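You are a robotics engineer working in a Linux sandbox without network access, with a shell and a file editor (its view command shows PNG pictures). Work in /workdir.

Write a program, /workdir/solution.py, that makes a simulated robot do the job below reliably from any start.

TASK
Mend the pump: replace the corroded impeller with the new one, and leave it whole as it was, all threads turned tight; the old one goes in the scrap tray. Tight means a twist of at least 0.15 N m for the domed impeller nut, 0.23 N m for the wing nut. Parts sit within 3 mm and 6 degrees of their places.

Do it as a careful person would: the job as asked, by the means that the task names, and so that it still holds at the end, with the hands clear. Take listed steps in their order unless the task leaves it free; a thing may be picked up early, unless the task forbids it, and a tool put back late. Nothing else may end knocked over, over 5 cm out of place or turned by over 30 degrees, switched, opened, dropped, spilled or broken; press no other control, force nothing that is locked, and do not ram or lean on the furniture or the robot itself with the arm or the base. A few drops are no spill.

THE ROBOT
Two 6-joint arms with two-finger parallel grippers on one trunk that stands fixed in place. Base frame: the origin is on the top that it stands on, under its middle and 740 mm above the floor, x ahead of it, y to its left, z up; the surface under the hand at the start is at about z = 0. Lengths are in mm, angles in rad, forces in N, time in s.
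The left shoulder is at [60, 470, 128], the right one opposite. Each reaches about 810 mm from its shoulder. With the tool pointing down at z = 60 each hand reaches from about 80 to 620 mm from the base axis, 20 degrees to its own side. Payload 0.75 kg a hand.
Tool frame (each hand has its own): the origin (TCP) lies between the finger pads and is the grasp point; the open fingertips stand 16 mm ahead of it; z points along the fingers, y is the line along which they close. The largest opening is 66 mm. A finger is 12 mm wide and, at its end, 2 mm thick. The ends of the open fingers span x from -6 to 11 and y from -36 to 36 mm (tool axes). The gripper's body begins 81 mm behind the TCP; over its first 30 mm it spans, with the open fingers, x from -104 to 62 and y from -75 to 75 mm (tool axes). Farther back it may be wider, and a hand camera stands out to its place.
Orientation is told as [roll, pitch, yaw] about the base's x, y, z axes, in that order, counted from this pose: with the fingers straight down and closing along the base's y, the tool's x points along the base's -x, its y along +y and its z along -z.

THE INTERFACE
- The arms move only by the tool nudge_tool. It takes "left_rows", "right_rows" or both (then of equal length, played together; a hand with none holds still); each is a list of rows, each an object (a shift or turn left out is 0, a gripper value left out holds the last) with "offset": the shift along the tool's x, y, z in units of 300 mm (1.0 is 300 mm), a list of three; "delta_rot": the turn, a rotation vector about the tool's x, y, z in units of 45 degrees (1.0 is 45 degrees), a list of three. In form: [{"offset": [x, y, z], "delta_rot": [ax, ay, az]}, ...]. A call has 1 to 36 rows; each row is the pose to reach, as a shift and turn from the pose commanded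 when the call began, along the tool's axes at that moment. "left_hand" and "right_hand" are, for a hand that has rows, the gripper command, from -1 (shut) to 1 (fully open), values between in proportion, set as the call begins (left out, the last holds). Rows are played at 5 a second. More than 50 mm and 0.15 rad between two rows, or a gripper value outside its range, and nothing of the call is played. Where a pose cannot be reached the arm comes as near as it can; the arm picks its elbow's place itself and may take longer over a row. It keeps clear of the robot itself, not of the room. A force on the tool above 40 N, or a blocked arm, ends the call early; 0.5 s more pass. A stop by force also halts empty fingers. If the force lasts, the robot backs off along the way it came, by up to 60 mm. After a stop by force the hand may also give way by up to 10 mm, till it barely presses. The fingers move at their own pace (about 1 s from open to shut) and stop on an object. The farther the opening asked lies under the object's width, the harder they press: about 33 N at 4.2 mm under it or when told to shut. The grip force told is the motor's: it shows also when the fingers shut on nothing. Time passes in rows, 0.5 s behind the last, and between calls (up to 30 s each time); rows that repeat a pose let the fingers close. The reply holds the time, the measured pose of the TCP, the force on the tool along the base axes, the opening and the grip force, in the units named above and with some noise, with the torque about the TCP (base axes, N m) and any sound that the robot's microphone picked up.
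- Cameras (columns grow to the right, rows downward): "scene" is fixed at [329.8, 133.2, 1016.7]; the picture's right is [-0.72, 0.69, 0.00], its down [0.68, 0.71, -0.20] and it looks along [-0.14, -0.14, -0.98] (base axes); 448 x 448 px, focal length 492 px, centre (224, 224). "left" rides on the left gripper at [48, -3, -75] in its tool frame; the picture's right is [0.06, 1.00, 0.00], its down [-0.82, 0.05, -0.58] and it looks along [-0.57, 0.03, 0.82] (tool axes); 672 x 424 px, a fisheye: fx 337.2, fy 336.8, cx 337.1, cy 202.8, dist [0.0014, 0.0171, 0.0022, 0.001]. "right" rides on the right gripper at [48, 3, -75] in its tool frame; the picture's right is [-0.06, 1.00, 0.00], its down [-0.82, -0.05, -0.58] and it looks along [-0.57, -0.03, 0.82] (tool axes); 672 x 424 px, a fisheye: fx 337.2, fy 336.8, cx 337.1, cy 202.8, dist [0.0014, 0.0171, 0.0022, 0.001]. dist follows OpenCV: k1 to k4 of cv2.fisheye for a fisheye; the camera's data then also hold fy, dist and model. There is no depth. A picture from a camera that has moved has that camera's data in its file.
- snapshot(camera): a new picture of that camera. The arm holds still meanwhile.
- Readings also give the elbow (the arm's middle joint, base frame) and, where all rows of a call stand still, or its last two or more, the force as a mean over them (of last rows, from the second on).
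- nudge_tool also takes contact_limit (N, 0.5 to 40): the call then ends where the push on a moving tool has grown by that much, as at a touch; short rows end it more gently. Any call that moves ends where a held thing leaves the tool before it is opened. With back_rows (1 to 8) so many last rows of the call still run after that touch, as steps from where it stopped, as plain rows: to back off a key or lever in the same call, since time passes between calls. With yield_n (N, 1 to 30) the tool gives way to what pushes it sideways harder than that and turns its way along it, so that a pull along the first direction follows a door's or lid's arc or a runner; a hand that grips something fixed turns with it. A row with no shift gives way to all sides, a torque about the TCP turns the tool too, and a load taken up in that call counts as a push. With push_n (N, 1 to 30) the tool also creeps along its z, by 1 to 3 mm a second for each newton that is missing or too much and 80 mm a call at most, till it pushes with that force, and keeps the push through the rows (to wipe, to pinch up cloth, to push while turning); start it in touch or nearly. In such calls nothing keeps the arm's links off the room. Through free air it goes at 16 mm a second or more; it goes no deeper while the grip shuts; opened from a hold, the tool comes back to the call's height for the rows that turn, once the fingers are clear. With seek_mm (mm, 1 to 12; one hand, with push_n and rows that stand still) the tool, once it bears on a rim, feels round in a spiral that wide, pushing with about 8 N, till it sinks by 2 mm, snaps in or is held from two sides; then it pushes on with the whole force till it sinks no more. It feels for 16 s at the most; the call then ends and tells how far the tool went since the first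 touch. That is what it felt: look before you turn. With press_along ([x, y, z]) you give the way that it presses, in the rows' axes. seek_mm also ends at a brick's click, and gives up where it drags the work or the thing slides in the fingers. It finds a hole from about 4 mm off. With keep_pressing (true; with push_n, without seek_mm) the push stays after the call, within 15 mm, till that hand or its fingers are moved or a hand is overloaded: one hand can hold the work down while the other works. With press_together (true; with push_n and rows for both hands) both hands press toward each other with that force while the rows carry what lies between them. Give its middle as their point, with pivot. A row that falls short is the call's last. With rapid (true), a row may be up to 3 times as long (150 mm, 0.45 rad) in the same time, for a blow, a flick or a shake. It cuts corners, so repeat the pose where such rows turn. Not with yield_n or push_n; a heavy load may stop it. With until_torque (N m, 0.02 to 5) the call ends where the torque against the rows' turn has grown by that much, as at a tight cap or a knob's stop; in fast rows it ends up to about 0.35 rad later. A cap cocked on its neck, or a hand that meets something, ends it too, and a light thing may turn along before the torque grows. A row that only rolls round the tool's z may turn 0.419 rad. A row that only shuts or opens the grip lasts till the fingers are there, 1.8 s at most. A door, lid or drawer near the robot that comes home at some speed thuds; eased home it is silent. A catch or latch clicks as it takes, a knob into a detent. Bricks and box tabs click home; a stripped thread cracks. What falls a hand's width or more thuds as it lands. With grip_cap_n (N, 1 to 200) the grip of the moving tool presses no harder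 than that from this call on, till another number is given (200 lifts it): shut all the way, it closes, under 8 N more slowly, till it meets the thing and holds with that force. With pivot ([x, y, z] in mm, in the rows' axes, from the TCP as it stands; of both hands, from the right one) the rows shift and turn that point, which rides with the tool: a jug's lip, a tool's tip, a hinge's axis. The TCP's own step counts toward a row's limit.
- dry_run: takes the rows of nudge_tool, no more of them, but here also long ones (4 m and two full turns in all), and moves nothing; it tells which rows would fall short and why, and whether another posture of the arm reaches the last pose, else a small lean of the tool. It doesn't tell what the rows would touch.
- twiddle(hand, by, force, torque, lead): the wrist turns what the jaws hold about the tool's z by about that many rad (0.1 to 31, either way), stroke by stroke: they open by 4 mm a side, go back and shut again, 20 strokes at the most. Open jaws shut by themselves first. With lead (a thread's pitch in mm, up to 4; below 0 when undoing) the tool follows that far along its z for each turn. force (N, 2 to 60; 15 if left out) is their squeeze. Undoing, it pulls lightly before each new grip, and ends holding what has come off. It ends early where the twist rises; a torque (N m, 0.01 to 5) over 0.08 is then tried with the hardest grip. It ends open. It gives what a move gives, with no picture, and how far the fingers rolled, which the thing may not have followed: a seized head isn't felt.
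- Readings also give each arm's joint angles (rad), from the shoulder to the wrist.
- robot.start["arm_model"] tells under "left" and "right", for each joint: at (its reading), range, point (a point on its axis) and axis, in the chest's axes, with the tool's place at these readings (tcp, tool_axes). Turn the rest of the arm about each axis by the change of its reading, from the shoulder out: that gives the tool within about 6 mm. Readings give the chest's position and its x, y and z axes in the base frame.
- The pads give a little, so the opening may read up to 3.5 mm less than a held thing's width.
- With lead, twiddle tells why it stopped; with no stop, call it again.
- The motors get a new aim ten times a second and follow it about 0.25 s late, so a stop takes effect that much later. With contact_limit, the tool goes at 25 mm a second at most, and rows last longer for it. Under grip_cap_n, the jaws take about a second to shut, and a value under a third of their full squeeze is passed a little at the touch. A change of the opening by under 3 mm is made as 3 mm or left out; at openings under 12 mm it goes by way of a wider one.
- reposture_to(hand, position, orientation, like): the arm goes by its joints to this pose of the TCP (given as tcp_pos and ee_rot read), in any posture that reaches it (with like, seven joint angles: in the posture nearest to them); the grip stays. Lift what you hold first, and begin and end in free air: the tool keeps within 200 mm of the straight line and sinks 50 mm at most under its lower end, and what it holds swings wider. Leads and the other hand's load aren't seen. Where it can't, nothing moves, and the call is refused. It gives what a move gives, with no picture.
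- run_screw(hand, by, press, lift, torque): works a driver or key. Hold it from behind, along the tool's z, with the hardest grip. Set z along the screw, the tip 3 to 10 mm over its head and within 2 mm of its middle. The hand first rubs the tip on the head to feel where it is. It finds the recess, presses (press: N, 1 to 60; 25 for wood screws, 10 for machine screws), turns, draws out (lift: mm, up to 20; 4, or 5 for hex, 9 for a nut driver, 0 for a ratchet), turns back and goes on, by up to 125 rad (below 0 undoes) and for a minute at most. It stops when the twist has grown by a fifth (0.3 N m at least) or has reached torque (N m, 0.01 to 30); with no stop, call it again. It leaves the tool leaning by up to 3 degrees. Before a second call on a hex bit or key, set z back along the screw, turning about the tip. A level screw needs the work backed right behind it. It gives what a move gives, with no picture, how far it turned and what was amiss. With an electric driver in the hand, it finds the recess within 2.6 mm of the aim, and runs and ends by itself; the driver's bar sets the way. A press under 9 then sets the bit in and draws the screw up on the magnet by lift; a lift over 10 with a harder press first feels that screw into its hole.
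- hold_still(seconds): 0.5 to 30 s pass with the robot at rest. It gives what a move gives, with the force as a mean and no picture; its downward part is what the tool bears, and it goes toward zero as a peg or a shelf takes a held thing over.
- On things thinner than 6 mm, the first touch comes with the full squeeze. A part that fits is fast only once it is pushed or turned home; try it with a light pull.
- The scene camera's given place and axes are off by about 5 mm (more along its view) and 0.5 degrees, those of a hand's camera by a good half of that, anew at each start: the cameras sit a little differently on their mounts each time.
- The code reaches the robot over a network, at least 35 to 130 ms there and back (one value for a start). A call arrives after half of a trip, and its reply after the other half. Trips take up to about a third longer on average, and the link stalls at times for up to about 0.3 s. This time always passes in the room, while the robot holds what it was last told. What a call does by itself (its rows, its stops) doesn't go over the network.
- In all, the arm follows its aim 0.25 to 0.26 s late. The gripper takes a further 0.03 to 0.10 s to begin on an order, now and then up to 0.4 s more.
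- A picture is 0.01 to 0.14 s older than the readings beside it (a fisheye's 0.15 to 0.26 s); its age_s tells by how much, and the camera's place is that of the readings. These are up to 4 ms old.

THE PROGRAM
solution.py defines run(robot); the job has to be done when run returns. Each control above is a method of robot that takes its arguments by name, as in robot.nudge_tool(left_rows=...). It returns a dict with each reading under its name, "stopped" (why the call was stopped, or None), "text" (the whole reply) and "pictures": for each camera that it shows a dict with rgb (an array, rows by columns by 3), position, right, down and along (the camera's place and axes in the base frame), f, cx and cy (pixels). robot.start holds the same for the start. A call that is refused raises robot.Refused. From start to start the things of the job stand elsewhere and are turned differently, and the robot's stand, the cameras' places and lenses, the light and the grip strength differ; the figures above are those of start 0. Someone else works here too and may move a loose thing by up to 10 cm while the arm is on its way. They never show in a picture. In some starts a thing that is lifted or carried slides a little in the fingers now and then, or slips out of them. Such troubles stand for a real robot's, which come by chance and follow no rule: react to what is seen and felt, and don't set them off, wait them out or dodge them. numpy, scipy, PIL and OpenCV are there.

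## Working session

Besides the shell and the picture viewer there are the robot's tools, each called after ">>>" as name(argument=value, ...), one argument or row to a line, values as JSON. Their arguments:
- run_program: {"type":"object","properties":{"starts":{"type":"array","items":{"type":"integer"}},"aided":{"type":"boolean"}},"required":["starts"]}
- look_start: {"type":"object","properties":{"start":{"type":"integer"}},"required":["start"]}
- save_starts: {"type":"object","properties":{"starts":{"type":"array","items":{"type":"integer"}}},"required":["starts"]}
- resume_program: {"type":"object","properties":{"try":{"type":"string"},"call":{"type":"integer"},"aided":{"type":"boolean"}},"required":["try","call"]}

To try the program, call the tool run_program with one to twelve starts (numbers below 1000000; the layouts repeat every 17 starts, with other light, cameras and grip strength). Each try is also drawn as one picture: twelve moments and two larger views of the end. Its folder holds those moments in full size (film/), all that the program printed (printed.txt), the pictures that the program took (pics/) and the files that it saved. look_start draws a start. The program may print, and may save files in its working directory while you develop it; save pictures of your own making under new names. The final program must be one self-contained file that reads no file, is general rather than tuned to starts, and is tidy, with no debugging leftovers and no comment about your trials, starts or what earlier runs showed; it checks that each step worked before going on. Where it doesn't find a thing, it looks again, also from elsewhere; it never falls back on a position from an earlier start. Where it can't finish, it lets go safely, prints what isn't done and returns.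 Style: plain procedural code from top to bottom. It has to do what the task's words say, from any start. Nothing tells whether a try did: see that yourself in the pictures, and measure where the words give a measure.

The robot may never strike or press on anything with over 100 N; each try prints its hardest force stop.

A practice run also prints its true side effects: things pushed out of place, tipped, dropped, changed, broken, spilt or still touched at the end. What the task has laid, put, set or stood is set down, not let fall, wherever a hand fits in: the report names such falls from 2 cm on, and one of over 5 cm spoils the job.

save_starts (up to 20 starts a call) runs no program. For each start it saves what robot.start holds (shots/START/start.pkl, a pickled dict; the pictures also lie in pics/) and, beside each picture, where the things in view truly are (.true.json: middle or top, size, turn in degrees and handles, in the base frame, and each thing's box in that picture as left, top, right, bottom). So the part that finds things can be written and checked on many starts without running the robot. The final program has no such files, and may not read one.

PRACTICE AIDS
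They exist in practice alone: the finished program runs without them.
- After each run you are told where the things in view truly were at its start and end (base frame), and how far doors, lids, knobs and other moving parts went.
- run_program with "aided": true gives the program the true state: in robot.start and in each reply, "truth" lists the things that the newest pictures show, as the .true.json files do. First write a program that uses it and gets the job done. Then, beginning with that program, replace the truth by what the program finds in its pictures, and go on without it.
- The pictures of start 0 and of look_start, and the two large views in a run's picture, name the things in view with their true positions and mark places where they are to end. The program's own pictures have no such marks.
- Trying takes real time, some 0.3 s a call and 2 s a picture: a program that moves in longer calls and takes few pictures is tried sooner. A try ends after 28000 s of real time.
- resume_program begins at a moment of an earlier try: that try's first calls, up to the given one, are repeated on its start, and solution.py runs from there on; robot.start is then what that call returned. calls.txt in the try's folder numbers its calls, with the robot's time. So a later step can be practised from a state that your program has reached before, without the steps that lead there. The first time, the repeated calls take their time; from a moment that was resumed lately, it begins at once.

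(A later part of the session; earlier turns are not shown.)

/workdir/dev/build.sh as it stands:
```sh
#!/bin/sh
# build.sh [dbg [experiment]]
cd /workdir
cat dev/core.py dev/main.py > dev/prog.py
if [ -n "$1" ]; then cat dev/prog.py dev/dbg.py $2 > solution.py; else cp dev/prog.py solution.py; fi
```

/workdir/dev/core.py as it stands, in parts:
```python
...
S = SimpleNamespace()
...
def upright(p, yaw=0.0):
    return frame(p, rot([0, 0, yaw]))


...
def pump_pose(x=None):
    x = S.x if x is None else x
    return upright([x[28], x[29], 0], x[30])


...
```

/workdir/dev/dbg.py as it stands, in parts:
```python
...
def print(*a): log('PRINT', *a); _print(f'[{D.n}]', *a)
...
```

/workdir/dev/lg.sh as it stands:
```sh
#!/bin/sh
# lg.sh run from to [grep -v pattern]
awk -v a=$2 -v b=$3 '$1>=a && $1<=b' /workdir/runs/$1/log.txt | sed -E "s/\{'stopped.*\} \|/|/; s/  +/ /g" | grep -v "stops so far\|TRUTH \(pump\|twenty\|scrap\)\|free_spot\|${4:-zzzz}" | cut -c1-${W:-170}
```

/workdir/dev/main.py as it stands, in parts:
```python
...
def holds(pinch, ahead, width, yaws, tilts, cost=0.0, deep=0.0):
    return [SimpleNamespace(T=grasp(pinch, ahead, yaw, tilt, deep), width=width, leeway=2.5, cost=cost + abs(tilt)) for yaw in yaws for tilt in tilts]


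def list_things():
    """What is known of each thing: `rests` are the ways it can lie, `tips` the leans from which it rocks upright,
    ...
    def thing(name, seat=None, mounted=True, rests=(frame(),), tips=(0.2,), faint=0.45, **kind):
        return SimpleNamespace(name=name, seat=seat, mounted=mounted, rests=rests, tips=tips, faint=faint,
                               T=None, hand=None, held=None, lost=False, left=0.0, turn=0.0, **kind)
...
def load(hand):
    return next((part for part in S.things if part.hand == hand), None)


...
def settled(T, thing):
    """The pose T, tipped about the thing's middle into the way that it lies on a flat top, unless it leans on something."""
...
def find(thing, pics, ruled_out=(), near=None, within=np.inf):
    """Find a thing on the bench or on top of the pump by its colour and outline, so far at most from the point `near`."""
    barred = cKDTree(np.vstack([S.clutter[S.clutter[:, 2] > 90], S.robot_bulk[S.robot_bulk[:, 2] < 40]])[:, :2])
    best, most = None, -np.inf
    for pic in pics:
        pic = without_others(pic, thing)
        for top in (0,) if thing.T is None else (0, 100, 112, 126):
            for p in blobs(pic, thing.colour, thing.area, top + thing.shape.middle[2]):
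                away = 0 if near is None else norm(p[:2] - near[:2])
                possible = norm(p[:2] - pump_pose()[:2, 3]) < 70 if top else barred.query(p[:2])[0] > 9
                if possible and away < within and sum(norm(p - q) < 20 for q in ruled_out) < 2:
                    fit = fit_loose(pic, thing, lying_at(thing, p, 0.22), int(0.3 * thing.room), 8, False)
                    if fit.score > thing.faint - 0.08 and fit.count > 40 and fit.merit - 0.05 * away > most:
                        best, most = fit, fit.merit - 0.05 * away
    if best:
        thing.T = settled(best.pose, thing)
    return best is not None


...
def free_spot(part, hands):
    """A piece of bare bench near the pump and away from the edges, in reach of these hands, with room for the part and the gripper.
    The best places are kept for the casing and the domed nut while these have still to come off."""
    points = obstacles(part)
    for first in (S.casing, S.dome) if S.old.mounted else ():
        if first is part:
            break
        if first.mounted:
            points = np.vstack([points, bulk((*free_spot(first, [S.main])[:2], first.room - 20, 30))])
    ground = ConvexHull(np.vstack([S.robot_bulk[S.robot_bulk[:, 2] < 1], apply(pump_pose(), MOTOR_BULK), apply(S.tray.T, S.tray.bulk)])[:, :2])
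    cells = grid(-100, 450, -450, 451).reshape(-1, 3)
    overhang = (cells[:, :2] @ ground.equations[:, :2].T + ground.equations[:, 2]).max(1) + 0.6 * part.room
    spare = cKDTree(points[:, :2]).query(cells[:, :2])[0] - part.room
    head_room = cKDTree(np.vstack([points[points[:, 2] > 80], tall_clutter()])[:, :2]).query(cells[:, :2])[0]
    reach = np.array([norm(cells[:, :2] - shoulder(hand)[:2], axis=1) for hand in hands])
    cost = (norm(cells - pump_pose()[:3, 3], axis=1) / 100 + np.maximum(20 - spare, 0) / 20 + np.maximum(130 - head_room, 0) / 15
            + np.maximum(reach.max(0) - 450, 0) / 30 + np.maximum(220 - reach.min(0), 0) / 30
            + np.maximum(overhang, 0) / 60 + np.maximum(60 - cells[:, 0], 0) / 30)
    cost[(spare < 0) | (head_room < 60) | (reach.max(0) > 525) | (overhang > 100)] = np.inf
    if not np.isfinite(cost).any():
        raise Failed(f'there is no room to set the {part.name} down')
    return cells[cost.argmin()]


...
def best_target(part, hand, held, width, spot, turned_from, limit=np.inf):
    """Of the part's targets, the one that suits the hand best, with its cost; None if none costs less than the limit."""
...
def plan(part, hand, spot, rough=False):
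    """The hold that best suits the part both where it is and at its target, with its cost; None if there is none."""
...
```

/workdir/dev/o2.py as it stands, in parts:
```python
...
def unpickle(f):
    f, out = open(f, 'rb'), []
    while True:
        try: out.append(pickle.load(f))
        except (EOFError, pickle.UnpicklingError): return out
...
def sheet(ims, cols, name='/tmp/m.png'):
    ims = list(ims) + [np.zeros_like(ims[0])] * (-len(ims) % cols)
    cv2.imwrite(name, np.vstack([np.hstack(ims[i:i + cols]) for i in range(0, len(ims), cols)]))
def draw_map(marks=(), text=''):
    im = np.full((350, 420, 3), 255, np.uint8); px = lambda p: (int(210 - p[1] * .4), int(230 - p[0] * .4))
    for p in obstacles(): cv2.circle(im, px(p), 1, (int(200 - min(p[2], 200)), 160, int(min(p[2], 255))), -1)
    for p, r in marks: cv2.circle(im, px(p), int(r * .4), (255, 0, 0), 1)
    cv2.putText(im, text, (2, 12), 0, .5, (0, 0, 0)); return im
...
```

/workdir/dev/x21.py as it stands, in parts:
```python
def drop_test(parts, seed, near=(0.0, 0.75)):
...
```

View /tmp/m.png

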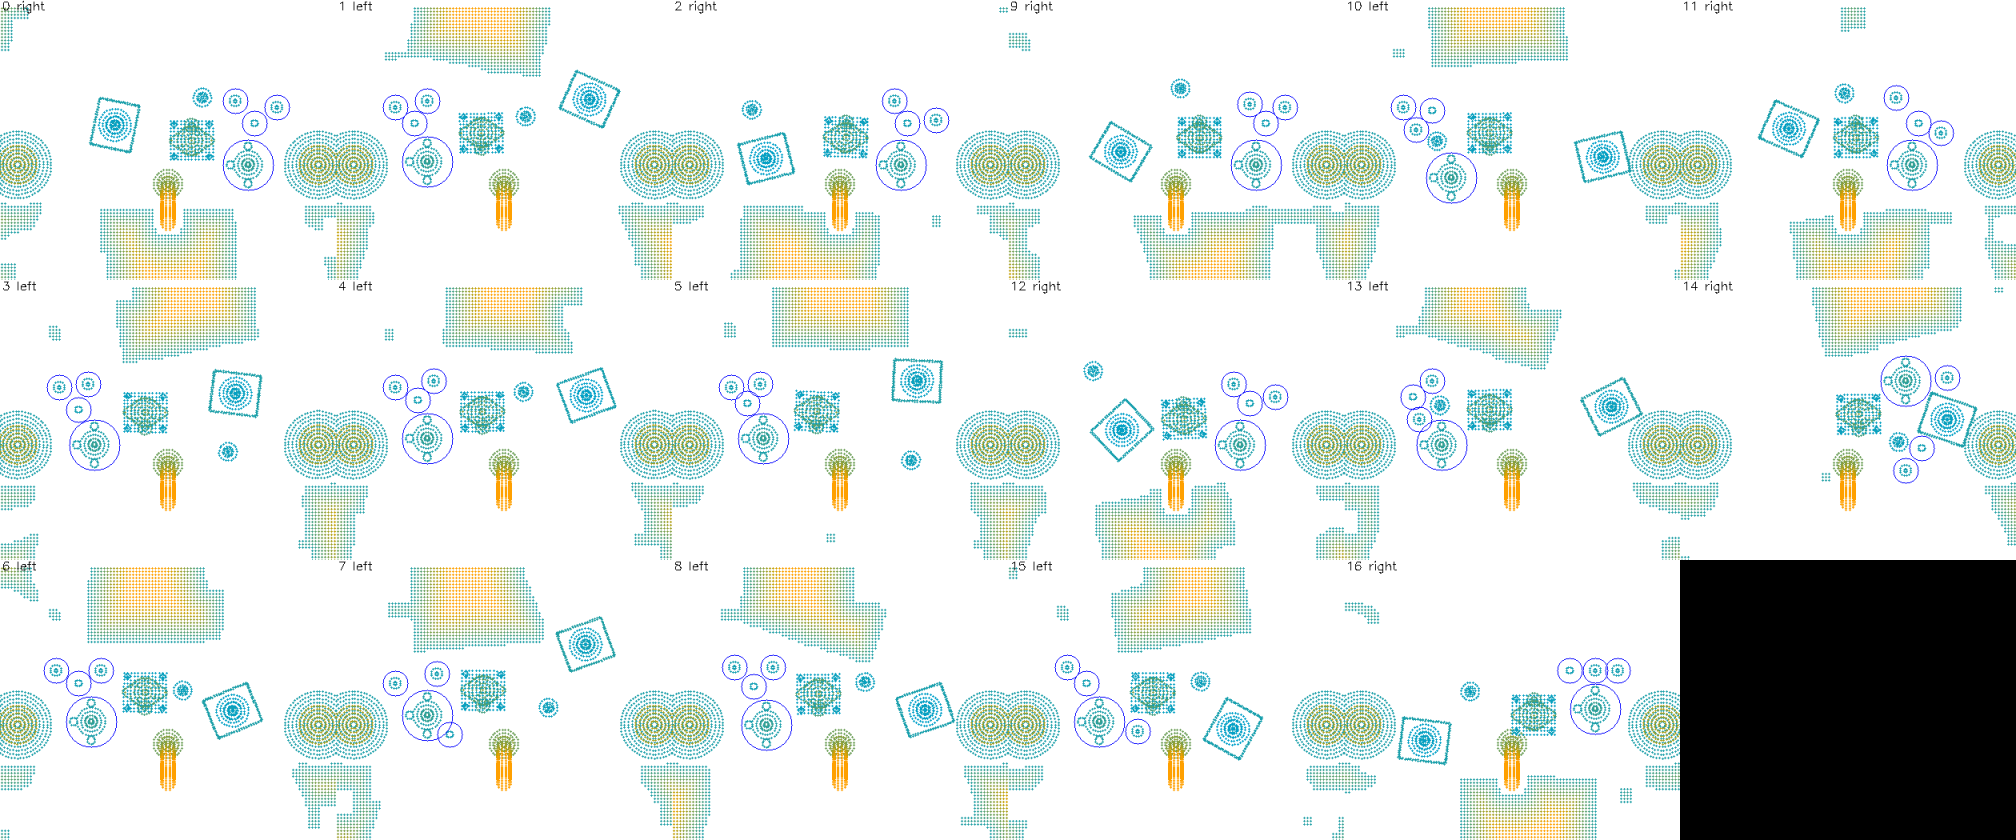

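```bash
cd /workdir/dev; sed -i 's/(head_room < 60)/(head_room < 88)/' main.py; ./build.sh dbg; cat > s17.py <<'EOF'
from s9 import *
ims = []
for k in map(int, sys.argv[1:]):
    st = pickle.load(open(f'/tmp/parked{k}.pkl', 'rb')); list_things(); fresh = [vars(t) for t in S.things]; vars(S).update(st)
    for t, f in zip(S.things, fresh): vars(t).update({k: v for k, v in f.items() if k not in ('T', 'hand', 'held', 'lost', 'left', 'mounted', 'turn')})
    for part in (*S.wings, S.casing, S.dome, S.old): part.mounted = True
    msg = f'{k} {S.main[0]}'; marks = []
    for part in (*S.wings, S.casing, S.dome):
        p = free_spot(part, [S.main])
        hold = plan(part, S.main, p)[0] if part is S.casing else part.holds[0]
        T, cost = best_target(part, S.main, inv(hold.T), hold.width, p, 0)
        msg += f' {p[:2].astype(int)} {cost:.1f}'
        part.T, part.mounted = settled(T, part), False; marks.append((p, part.room))
    ims.append(draw_map(marks, f'{k} {S.main}'))
    S.old.mounted, S.old.T, S.new.mounted = False, upright([*S.tray.T[:2, 3], 4]), True
    for part in (S.dome, S.casing, *S.wings):
        msg += f' | {part.name[:4]} {plan(part, S.main, None)[1]:.1f}'; part.mounted = True
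    print(msg, flush=True)
sheet(ims, 3, f'/tmp/m{sys.argv[1]}.png')
EOF
(python s17.py 0 1 2 3 4 5 6 7 8 > /tmp/a.txt 2>&1 &) ; python s17.py 9 10 11 12 13 14 15 16 > /tmp/b.txt 2>&1; sleep 8; cat /tmp/a.txt /tmp/b.txt
```

```text
0 r [ 260 -210] 0.5 [ 240 -340] 0.5 [  60 -250] 0.6 [ 170 -270] 0.5 | dome 0.9 | casi 1.1 | wing 0.9 | wing 1.0
1 l [260 240] 0.5 [240 340] 0.5 [ 70 240] 0.6 [190 280] 0.8 | dome 1.1 | casi 1.1 | wing 1.0 | wing 0.9
2 r [ 260 -170] 0.5 [ 200 -300] 0.5 [  60 -190] 0.6 [ 170 -220] 0.5 | dome 0.9 | casi 1.1 | wing 2.7 | wing 1.0
3 l [250 250] 0.5 [240 340] 0.5 [ 60 230] 0.6 [170 280] 0.6 | dome 1.0 | casi 1.1 | wing 1.2 | wing 0.9
4 l [260 220] 0.5 [240 340] 0.5 [ 80 240] 0.5 [200 270] 0.8 | dome 1.2 | casi 1.1 | wing 1.2 | wing 0.9
5 l [250 250] 0.5 [240 340] 0.5 [ 80 240] 0.5 [180 290] 0.8 | dome 1.1 | casi 1.1 | wing 1.0 | wing 0.9
6 l [230 350] 0.5 [230 210] 0.8 [ 70 240] 0.6 [190 280] 0.7 | dome 1.0 | casi 1.1 | wing 1.1 | wing 1.4
7 l [190 340] 0.5 [200 220] 0.6 [ 70 230] 0.6 [160 280] 1.3 | dome 1.6 | casi 1.1 | wing 1.4 | wing 0.9
8 l [240 330] 0.5 [240 210] 0.7 [ 60 230] 0.6 [160 270] 0.5 | dome 1.0 | casi 1.4 | wing 1.2 | wing 1.2
9 r [ 250 -230] 0.5 [ 240 -340] 0.5 [  60 -250] 0.6 [ 170 -270] 0.5 | dome 0.9 | casi 1.1 | wing 1.1 | wing 1.0
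10 l [170 300] 0.7 [240 340] 0.5 [ 20 190] 0.6 [230 250] 0.5 | dome 0.8 | casi 1.1 | wing 1.2 | wing 1.0
11 r [ 160 -290] 0.5 [ 270 -150] 0.5 [  60 -200] 0.6 [ 180 -220] 0.5 | dome 0.8 | casi 1.1 | wing 2.2 | wing 1.0
12 r [ 250 -180] 0.5 [ 210 -310] 0.5 [  60 -200] 0.6 [ 160 -230] 0.5 | dome 1.0 | casi 1.1 | wing 2.3 | wing 1.0
13 l [140 290] 0.5 [260 250] 0.6 [ 60 220] 0.6 [210 310] 0.7 | dome 1.0 | casi 1.1 | wing 1.1 | wing 1.1
14 r [ 270 -310] 0.5 [ -20 -180] 0.6 [ 260 -180] 0.5 [  50 -230] 1.7 | dome 1.3 | casi 1.0 | wing 1.0 | wing 2.2
15 l [240 340] 0.5 [210 220] 0.6 [ 70 240] 0.6 [180 290] 0.8 | dome 1.0 | casi 1.1 | wing 1.1 | wing 1.1
16 r [ 230 -330] 0.5 [ 230 -260] 0.6 [ 110 -260] 0.5 [ 230 -180] 0.5 | dome 0.8 | casi 1.1 | wing 2.5 | wing 0.9
```

```bash
cd /workdir/dev; cp core.py core_036.py; cp main.py main_036.py; cat > x23.py <<'EOF'
RESUME = ('034_start25', 185, 4)
def prepare(): drop_test([S.casing] * 7, 5, (0.15, 1.0))
EOF
./build.sh dbg dev/x23.py; python -c "
import numpy as np
r=np.random.default_rng(5); print(r.uniform(.15,1))"
```

```text
0.8342524851835732
```

>>> resume_program(
  try="034_start25",
  call=185,
  aided=true,
)

```text
start 25: the program ran to its end; ended at 393 s after 0 calls; force stops 0; side effects: none; picture: runs/036_start25/film.png
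truly, at the start (base frame, mm): new impeller middle [190.0, -77.0, 10.0], turned 130.0 degrees; blue pump casing middle [172.0, 70.0, 125.0], turned -90.0 degrees; domed impeller nut middle [160.0, 70.0, 136.0], turned -90.0 degrees; wing nut middle [160.0, 128.0, 138.0], turned -90.0 degrees; wing nut middle [160.0, 12.0, 138.0], turned -90.0 degrees; corroded impeller middle [160.0, 70.0, 117.0], turned -90.0 degrees; scrap top [104.0, -259.0, 4.0], turned 108.0 degrees; pump leaflet middle [405.0, 79.0, 133.0], turned -109.0 degrees; scrap tray middle [104.0, -259.0, 16.0], turned 108.0 degrees; twenty tooth gear middle [400.0, 350.0, 10.0], turned -82.0 degrees
truly, at the end (base frame, mm): new impeller middle [190.0, -77.0, 10.0], turned 130.0 degrees; blue pump casing middle [91.0, 238.0, 29.0], turned -119.0 degrees; domed impeller nut middle [160.0, 70.0, 136.0], turned -90.0 degrees; wing nut middle [52.0, 126.0, 11.0], turned 119.0 degrees; wing nut middle [238.0, 215.0, 11.0], turned 60.0 degrees; corroded impeller middle [160.0, 70.0, 117.0], turned -90.0 degrees; scrap top [104.0, -259.0, 4.0], turned 108.0 degrees; twenty tooth gear middle [400.0, 350.0, 10.0], turned -82.0 degrees; pump leaflet middle [405.0, 79.0, 133.0], turned -109.0 degrees; scrap tray middle [104.0, -259.0, 16.0], turned 108.0 degrees
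Traceback (most recent call last):
  File "solution.py", line 1860, in run
    try: _run(robot)
         ~~~~^^^^^^^
  File "solution.py", line 1760, in run
    persist(*steps[0][1:])
    ~~~~~~~^^^^^^^^^^^^^^^
  File "solution.py", line 1827, in persist
    if RESUME and D.step == D.skip and 'prepare' in globals(): prepare()
                                                               ~~~~~~~^^
  File "solution.py", line 1867, in prepare
    def prepare(): drop_test([S.casing] * 7, 5, (0.15, 1.0))
                   ^^^^^^^^^
NameError: name 'drop_test' is not defined

end t 393.3 calls 185 cpu 0
```

```bash
cd /workdir/dev; head -n -2 x21.py > xd.py; cat xd.py > /tmp/x.py; cat x23.py >> /tmp/x.py; cp /tmp/x.py x23.py; ./build.sh dbg dev/x23.py; tail -4 ../solution.py
```

```text
            except Failed: raise SystemExit
    raise SystemExit
RESUME = ('034_start25', 185, 4)
def prepare(): drop_test([S.casing] * 7, 5, (0.15, 1.0))
```

>>> resume_program(
  try="034_start25",
  call=185,
  aided=true,
)

```text
start 25: the program ran to its end; ended at 501 s after 55 calls; force stops 0; side effects: none; picture: runs/037_start25/film.png
truly, at the start (base frame, mm): new impeller middle [190.0, -77.0, 10.0], turned 130.0 degrees; blue pump casing middle [172.0, 70.0, 125.0], turned -90.0 degrees; domed impeller nut middle [160.0, 70.0, 136.0], turned -90.0 degrees; wing nut middle [160.0, 128.0, 138.0], turned -90.0 degrees; wing nut middle [160.0, 12.0, 138.0], turned -90.0 degrees; corroded impeller middle [160.0, 70.0, 117.0], turned -90.0 degrees; scrap top [104.0, -259.0, 4.0], turned 108.0 degrees; pump leaflet middle [405.0, 79.0, 133.0], turned -109.0 degrees; scrap tray middle [104.0, -259.0, 16.0], turned 108.0 degrees; twenty tooth gear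 middle [400.0, 350.0, 10.0], turned -82.0 degrees
truly, at the end (base frame, mm): new impeller middle [190.0, -77.0, 10.0], turned 130.0 degrees; blue pump casing middle [314.0, 170.0, 36.0], turned 93.0 degrees; domed impeller nut middle [160.0, 70.0, 136.0], turned -90.0 degrees; wing nut middle [52.0, 126.0, 11.0], turned 119.0 degrees; wing nut middle [240.0, 219.0, 11.0], turned 59.0 degrees; corroded impeller middle [160.0, 70.0, 117.0], turned -90.0 degrees; scrap top [104.0, -259.0, 4.0], turned 108.0 degrees; twenty tooth gear middle [400.0, 350.0, 10.0], turned -82.0 degrees; scrap tray middle [104.0, -259.0, 16.0], turned 108.0 degrees; pump leaflet middle [406.0, 79.0, 133.0], turned -109.0 degrees
[224] drop 0 casing: FAILED no hand can get at the casing
[228] drop 1 casing: FAILED no hand can get at the casing
[230] drop 2 casing: FAILED no hand can get at the casing
[232] drop 3 casing: FAILED no hand can get at the casing
[234] drop 4 casing: FAILED no hand can get at the casing
[236] drop 5 casing: FAILED no hand can get at the casing
[238] drop 6 casing: FAILED no hand can get at the casing
end t 501.1 calls 240 cpu 21
```

```bash
cd /workdir/dev; W=190 ./lg.sh 037_start25 196 226 | grep -v "TRUTH \(new\|wing\|dome\|corr\)"; ls ../runs/037_start25/pics | tail -12
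```

```text
 196 406.2 TRUTH blue pump casing (314.0, 170.0, 36.0, 93.0, 161)
 196 410.1 - travel left [127.4 71. 225. ] yaw 57.6 lean 0.0 66 => None | l [127.4 69.4 227.1] yaw 57.6 lean 0.5 q6 2.39 F [0.1, 2.3, -2.0] T [-0.02, 0.01, 0.01] w 66.0 g 0.0
 197 410.1 fit CASING pic197 score 0.30 n 212 [298.5 162.4 -14. ] yaw 99.2 lean 0.7 off 
 197 410.1 - find casing [pic197] [] [143.5 96.3 198. ] 200 => True 
 197 410.1 > inspect casing
 198 414.8 - travel left [271. 162.7 76.9] yaw -0.0 lean 28.6 55 => None | l [272.1 162.6 76.6] yaw 0.6 lean 28.6 q6 1.58 F [-0.6, -0.5, 0.4] T [0.01, -0.01, 0.05] w 55.0 g 0.1
 199 414.8 fit CASING pic199 score 0.27 n 214 [305.1 166. -5. ] yaw 99.9 lean 0.2 off [ 2.2 -6.9 9. 0.2 0.1 0.7]
 199 414.8 fit CASING pic199 score 0.30 n 213 [305.4 168.4 -4. ] yaw 92.9 lean 0.6 off 
 199 414.8 fit CASING pic199 score 0.35 n 215 [315.4 158.2 -4.6] yaw 94.6 lean 16.4 off 
 199 414.8 fit CASING pic199 score 0.27 n 214 [316. 168.3 -8.1] yaw 94.8 lean 10.1 off 
 199 414.8 fit CASING pic199 score 0.35 n 216 [316.9 164.6 -5. ] yaw 96.5 lean 14.5 off 
 199 414.8 fit CASING pic199 score 0.34 n 236 [319.5 161.2 -3.6] yaw 95.8 lean 20.8 off 
 199 414.8 - see_loose pic199 casing => False 
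 200 420.8 - travel left [118.2 112.4 225. ] yaw -32.4 lean 0.0 66 => None | l [116.4 112.3 226.5] yaw -33.1 lean 0.3 q6 0.82 F [-1.1, 2.1, -0.9] T [-0.02, -0.04, 0.01] w 66.0 g 0.1
 201 420.8 fit CASING pic201 score 0.49 n 36 [164.3 69.3 7.3] yaw -2.3 lean 0.0 off 
 201 420.8 - find casing [pic201] [[298.8 162.7 26. ]] [143.5 96.3 198. ] 200 => False 
 202 425.3 - travel left [159.6 121.6 225. ] yaw -122.4 lean 0.0 66 => None | l [160.3 121.5 224.5] yaw -122.5 lean 0.2 q6 -0.87 F [0.2, 1.3, -1.0] T [-0.01, 0.0, 0.03] w 66.0 g 0.1
 203 425.3 - find casing [pic203] [[298.8 162.7 26. ]] [143.5 96.3 198. ] 200 => False 
 204 429.5 - travel left [168.8 80.2 225. ] yaw 147.6 lean 0.0 66 => None | l [169.5 79.3 224.7] yaw 147.6 lean 0.1 q6 -2.43 F [0.4, -0.1, -0.6] T [0.07, 0.01, 0.0] w 66.0 g 0.0
 205 429.5 fit CASING pic205 score 0.35 n 102 [306.9 183.6 0.4] yaw 93.7 lean 0.8 off 
 205 429.5 - find casing [pic205] [[298.8 162.7 26. ]] [143.5 96.3 198. ] 200 => True 
 205 429.5 > inspect casing
 206 433.4 - travel left [278.9 184.2 91.3] yaw 180.0 lean 28.6 55 => None | l [278.3 185.4 89.9] yaw -179.5 lean 28.6 q6 -1.62 F [-0.1, -1.1, 0.3] T [-0.01, -0.01, 0.0] w 55.0 g 0.0
 207 433.4 fit CASING pic207 score 0.21 n 229 [303.8 179.3 -2.1] yaw 97.1 lean 1.3 off [-3.7 3.3 -2.5 -0.1 1.3 3.4]
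 207 433.4 fit CASING pic207 score 0.20 n 215 [297.6 165.3 4.3] yaw 70.3 lean 1.8 off 
 207 433.4 fit CASING pic207 score 0.32 n 216 [309.1 159.9 6.3] yaw 46.0 lean 18.4 off 
 207 433.4 fit CASING pic207 score 0.30 n 212 [306.7 161.6 7.9] yaw 53.1 lean 12.7 off 
 207 433.4 fit CASING pic207 score 0.31 n 216 [304.4 159.1 5.8] yaw 22.9 lean 10.6 off 
 207 433.4 fit CASING pic207 score 0.34 n 201 [309. 160.6 6.2] yaw 34.6 lean 17.2 off 
 207 433.4 - see_loose pic207 casing => False 
 208 439.0 - travel left [150. 235. 320.] yaw 156.0 lean 0.0 66 => None | l [147.3 238.8 325.3] yaw 155.1 lean 0.9 q6 -2.38 F [0.6, 0.5, -0.9] T [-0.03, -0.07, 0.02] w 66.0 g 0.1
 209 439.0 - find casing [pic209] [[298.8 162.7 26. ], [306.8 184.2 40.4]] [143.5 96.3 198. ] inf => False 
 210 443.3 - travel left [150. 235. 320.] yaw -114.0 lean 0.0 66 => None | l [151.7 231.8 314.6] yaw -114.1 lean 0.7 q6 -0.81 F [-0.6, -0.1, 0.3] T [-0.01, 0.0, -0.05] w 66.0 g 0.1
 211 443.3 fit CASING pic211 score 0.52 n 67 [161.1 68.7 11.1] yaw 89.0 lean 0.2 off 
 211 443.3 - find casing [pic211] [[298.8 162.7 26. ], [306.8 184.2 40.4]] [143.5 96.3 198. ] inf => True 
 211 443.3 > inspect casing
 212 448.6 - travel left [115.6 95.1 147.6] yaw -30.0 lean 28.6 55 => None | l [117.1 96.4 144.9] yaw -29.3 lean 28.6 q6 1.35 F [0.0, 0.1, 1.2] T [0.0, -0.02, 0.0] w 55.0 g 0.1
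 213 448.6 fit CASING pic213 score 0.22 n 214 [157.9 79.3 5.4] yaw 87.9 lean 0.6 off [10.3 3.2 -5.6 0.5 -0.4 -1.1]
 213 448.6 fit CASING pic213 score 0.31 n 201 [139.1 57.3 -0.7] yaw 32.0 lean 0.9 off 
 213 448.6 fit CASING pic213 score 0.38 n 232 [134.9 79.6 15.8] yaw 131.9 lean 38.1 off 
 213 448.6 fit CASING pic213 score 0.37 n 229 [127.4 71.2 18.3] yaw 121.8 lean 36.9 off 
 213 448.6 fit CASING pic213 score 0.38 n 232 [132.3 71.6 14.1] yaw 131.8 lean 34.0 off 
 213 448.6 fit CASING pic213 score 0.38 n 229 [130.5 75.2 17.7] yaw 133.9 lean 35.4 off 
 213 448.6 - see_loose pic213 casing => False 
 214 454.3 - travel left [150. 235. 320.] yaw -24.0 lean 0.0 66 => None | l [148. 235.2 322.1] yaw -24.7 lean 1.2 q6 0.76 F [-0.2, 0.4, -2.0] T [-0.03, -0.01, 0.02] w 66.0 g 0.1
 215 454.3 fit CASING pic215 score 0.38 n 142 [140.8 96.6 -3. ] yaw 147.3 lean 0.2 off 
 215 454.3 - find casing [pic215] [[298.8 162.7 26. ], [306.8 184.2 40.4], [161.2 68.7 51.1]] [143.5 96.3 198. ] inf => False 
 216 458.8 - travel left [150. 235. 320.] yaw 66.0 lean 0.0 66 => None | l [152. 233.4 319.4] yaw 66.1 lean 0.3 q6 2.34 F [-1.2, 0.9, -0.9] T [0.01, 0.03, -0.03] w 66.0 g 0.2
 217 458.8 - find casing [pic217] [[298.8 162.7 26. ], [306.8 184.2 40.4], [161.2 68.7 51.1]] [143.5 96.3 198. ] inf => False 
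 218 462.3 - travel left [310. 399.5 320. ] yaw -0.0 lean 0.0 => None | l [312.4 399.8 317.6] yaw 0.2 lean 1.2 q6 0.25 F [-1.5, 0.0, -1.9] T [-0.01, 0.01, 0.04] w 66.0 g 0.0
 219 465.5 - travel right [ 150. -235. 320.] yaw -66.0 lean 0.0 66 => None | r [ 148. -233.1 321.9] yaw -66.2 lean 1.4 q6 2.34 F [0.0, -1.5, -2.0] T [-0.03, 0.02, 0.03] w 66.0 g 0.1
 220 465.5 - find casing [pic220] [[298.8 162.7 26. ], [306.8 184.2 40.4], [161.2 68.7 51.1]] [143.5 96.3 198. ] inf => False 
 221 469.7 - travel right [ 150. -235. 320.] yaw 24.0 lean 0.0 66 => None | r [ 149.8 -234.6 320.5] yaw 23.9 lean 0.2 q6 0.75 F [-0.4, 1.1, 1.0] T [0.0, -0.02, -0.01] w 66.0 g 0.1
 222 469.7 fit CASING pic222 score 0.68 n 51 [158.9 45.8 5.6] yaw 159.3 lean 0.2 off 
 222 469.7 - find casing [pic222] [[298.8 162.7 26. ], [306.8 184.2 40.4], [161.2 68.7 51.1]] [143.5 96.3 198. ] inf => True 
 222 469.7 > inspect casing
 223 473.9 - travel right [113.2 19.3 142.1] yaw 30.0 lean 28.6 55 => None | r [116.2 19.1 139.6] yaw 29.5 lean 28.6 q6 1.25 F [-0.4, -0.8, 0.7] T [-0.02, 0.02, 0.0] w 55.0 g 0.1
 224 473.9 fit CASING pic224 score 0.40 n 59 [165.8 40.2 9. ] yaw 160.3 lean 0.2 off [-8.5 2.6 3.4 0.1 -0.2 1. ]
 224 473.9 fit CASING pic224 score 0.58 n 34 [150.4 61. 6.5] yaw 174.1 lean 0.5 off 
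 224 473.9 fit CASING pic224 score 0.51 n 57 [129.4 62.4 11.9] yaw 170.2 lean 28.2 off 
 224 473.9 fit CASING pic224 score 0.59 n 43 [149.1 69.4 12.4] yaw 160.9 lean 11.7 off 
 224 473.9 fit CASING pic224 score 0.51 n 73 [138.4 66.3 9.1] yaw 157.4 lean 17.1 off 
 224 473.9 fit CASING pic224 score 0.62 n 52 [157.1 68.5 10.5] yaw 164.8 lean 9.5 off 
 224 473.9 - see_loose pic224 casing => True 
 224 473.9 - plan casing left None => [None, inf] 
 224 473.9 - plan casing right None => [None, inf] 
 224 473.9 - plan casing left [ 80. 240. 0.] False => [None, inf] 
 224 473.9 PRINT drop 0 casing: FAILED no hand can get at the casing
 224 473.9 > back_off
253_left.json
253_left.png
255_left.json
255_left.png
257_left.json
257_left.png
261_right.json
261_right.png
263_right.json
263_right.png
265_right.json
265_right.png
```

View /workdir/runs/037_start25/film.png

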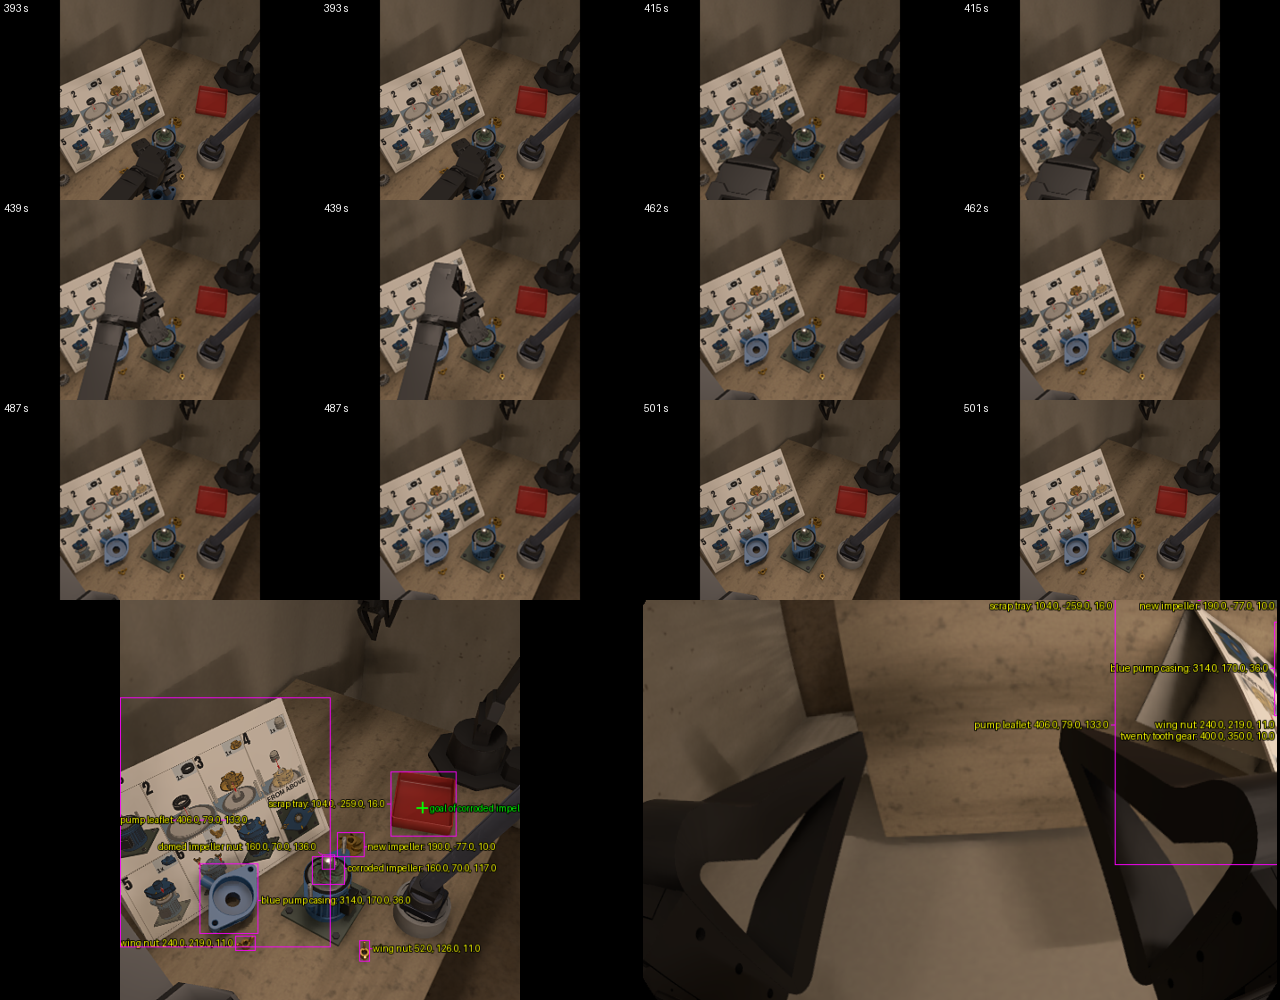

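```bash
cd /workdir/dev; python - <<'EOF'
s = open('main.py').read()
a = "                possible = norm(p[:2] - pump_pose()[:2, 3]) < 70 if top else barred.query(p[:2])[0] > 9\n"
b = "                off_axis = norm(p[:2] - pump_pose()[:2, 3])\n                possible = off_axis < 70 if top else off_axis > thing.room and barred.query(p[:2])[0] > 9\n"
assert a in s; open('main.py', 'w').write(s.replace(a, b))
EOF
cat > s18.py <<'EOF'
from o2 import *
import os
for d in sorted(glob.glob('/workdir/runs/0[2-9]*')):
    if not os.path.exists(d + '/replies.pkl') or d.split('/')[-1] < (sys.argv[1] if len(sys.argv) > 1 else '025'): continue
    R = unpickle(d + '/replies.pkl')
    for i, (n, name, a, r) in enumerate(R):
        if 'left the tool' in (r.get('stopped') or ''):
            h = 'left' if 'left hand' in r['stopped'] else 'right'
            j = i - 1
            while j > 0 and R[j][3].get(h + '_width', 0) < 36.5 and abs(R[j][3].get(h + '_width', 0) - R[i - 1][3].get(h + '_width', 0)) < 2 or h + '_width' not in R[j][3]: j -= 1
            prev = next(R[k][3] for k in range(i - 1, 0, -1) if h + '_width' in R[k][3])
            print(d.split('/')[-1], n, h, 'w', prev[h + '_width'], 'from', prev[h + '_tcp_pos'], 'at', r[h + '_tcp_pos'], 'rows', r['stopped'][11:18], len(a.get(h + '_rows', [])), 't', r['t'], 'dt', round(r['t'] - prev['t'], 1))
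EOF
python s18.py
```

```text
025_start0 135 right w 15.7 from [191.9, -264.0, 85.6] at [191.7, -264.7, 49.9] rows row 3 ( 6 t 301.2 dt 1.7
025_start0 269 right w 15.6 from [253.5, -205.3, 56.3] at [252.8, -207.3, 182.8] rows row 5 ( 15 t 545.1 dt 1.7
026_start0 285 left w 22.4 from [132.6, -76.4, 173.2] at [150.6, -14.4, 197.1] rows row 5 ( 17 t 577.4 dt 2.0
028_start0 339 right w 22.0 from [135.3, -61.7, 171.1] at [133.9, -60.1, 159.1] rows row 5 ( 5 t 688.9 dt 1.7
032_start1 276 right w 22.3 from [261.7, -272.2, 142.9] at [263.7, -272.0, 52.2] rows row 9 ( 9 t 555.1 dt 2.6
033_start16 276 left w 22.0 from [92.0, -63.7, 167.7] at [36.2, 149.0, 192.2] rows row 10  18 t 564.5 dt 2.9
034_start16 303 left w 21.9 from [8.2, 261.4, 145.5] at [8.8, 260.6, 98.0] rows row 4 ( 9 t 597.0 dt 1.8
034_start22 352 left w 18.8 from [161.6, 84.2, 180.0] at [168.0, 278.1, 81.2] rows row 14  14 t 664.9 dt 3.5
034_start22 596 left w 15.7 from [248.9, 296.9, 63.1] at [204.5, 224.1, 183.6] rows row 18  35 t 1068.7 dt 4.3
```

```bash
cd /workdir/dev; ./build.sh dbg
```

```text
(no output)
```

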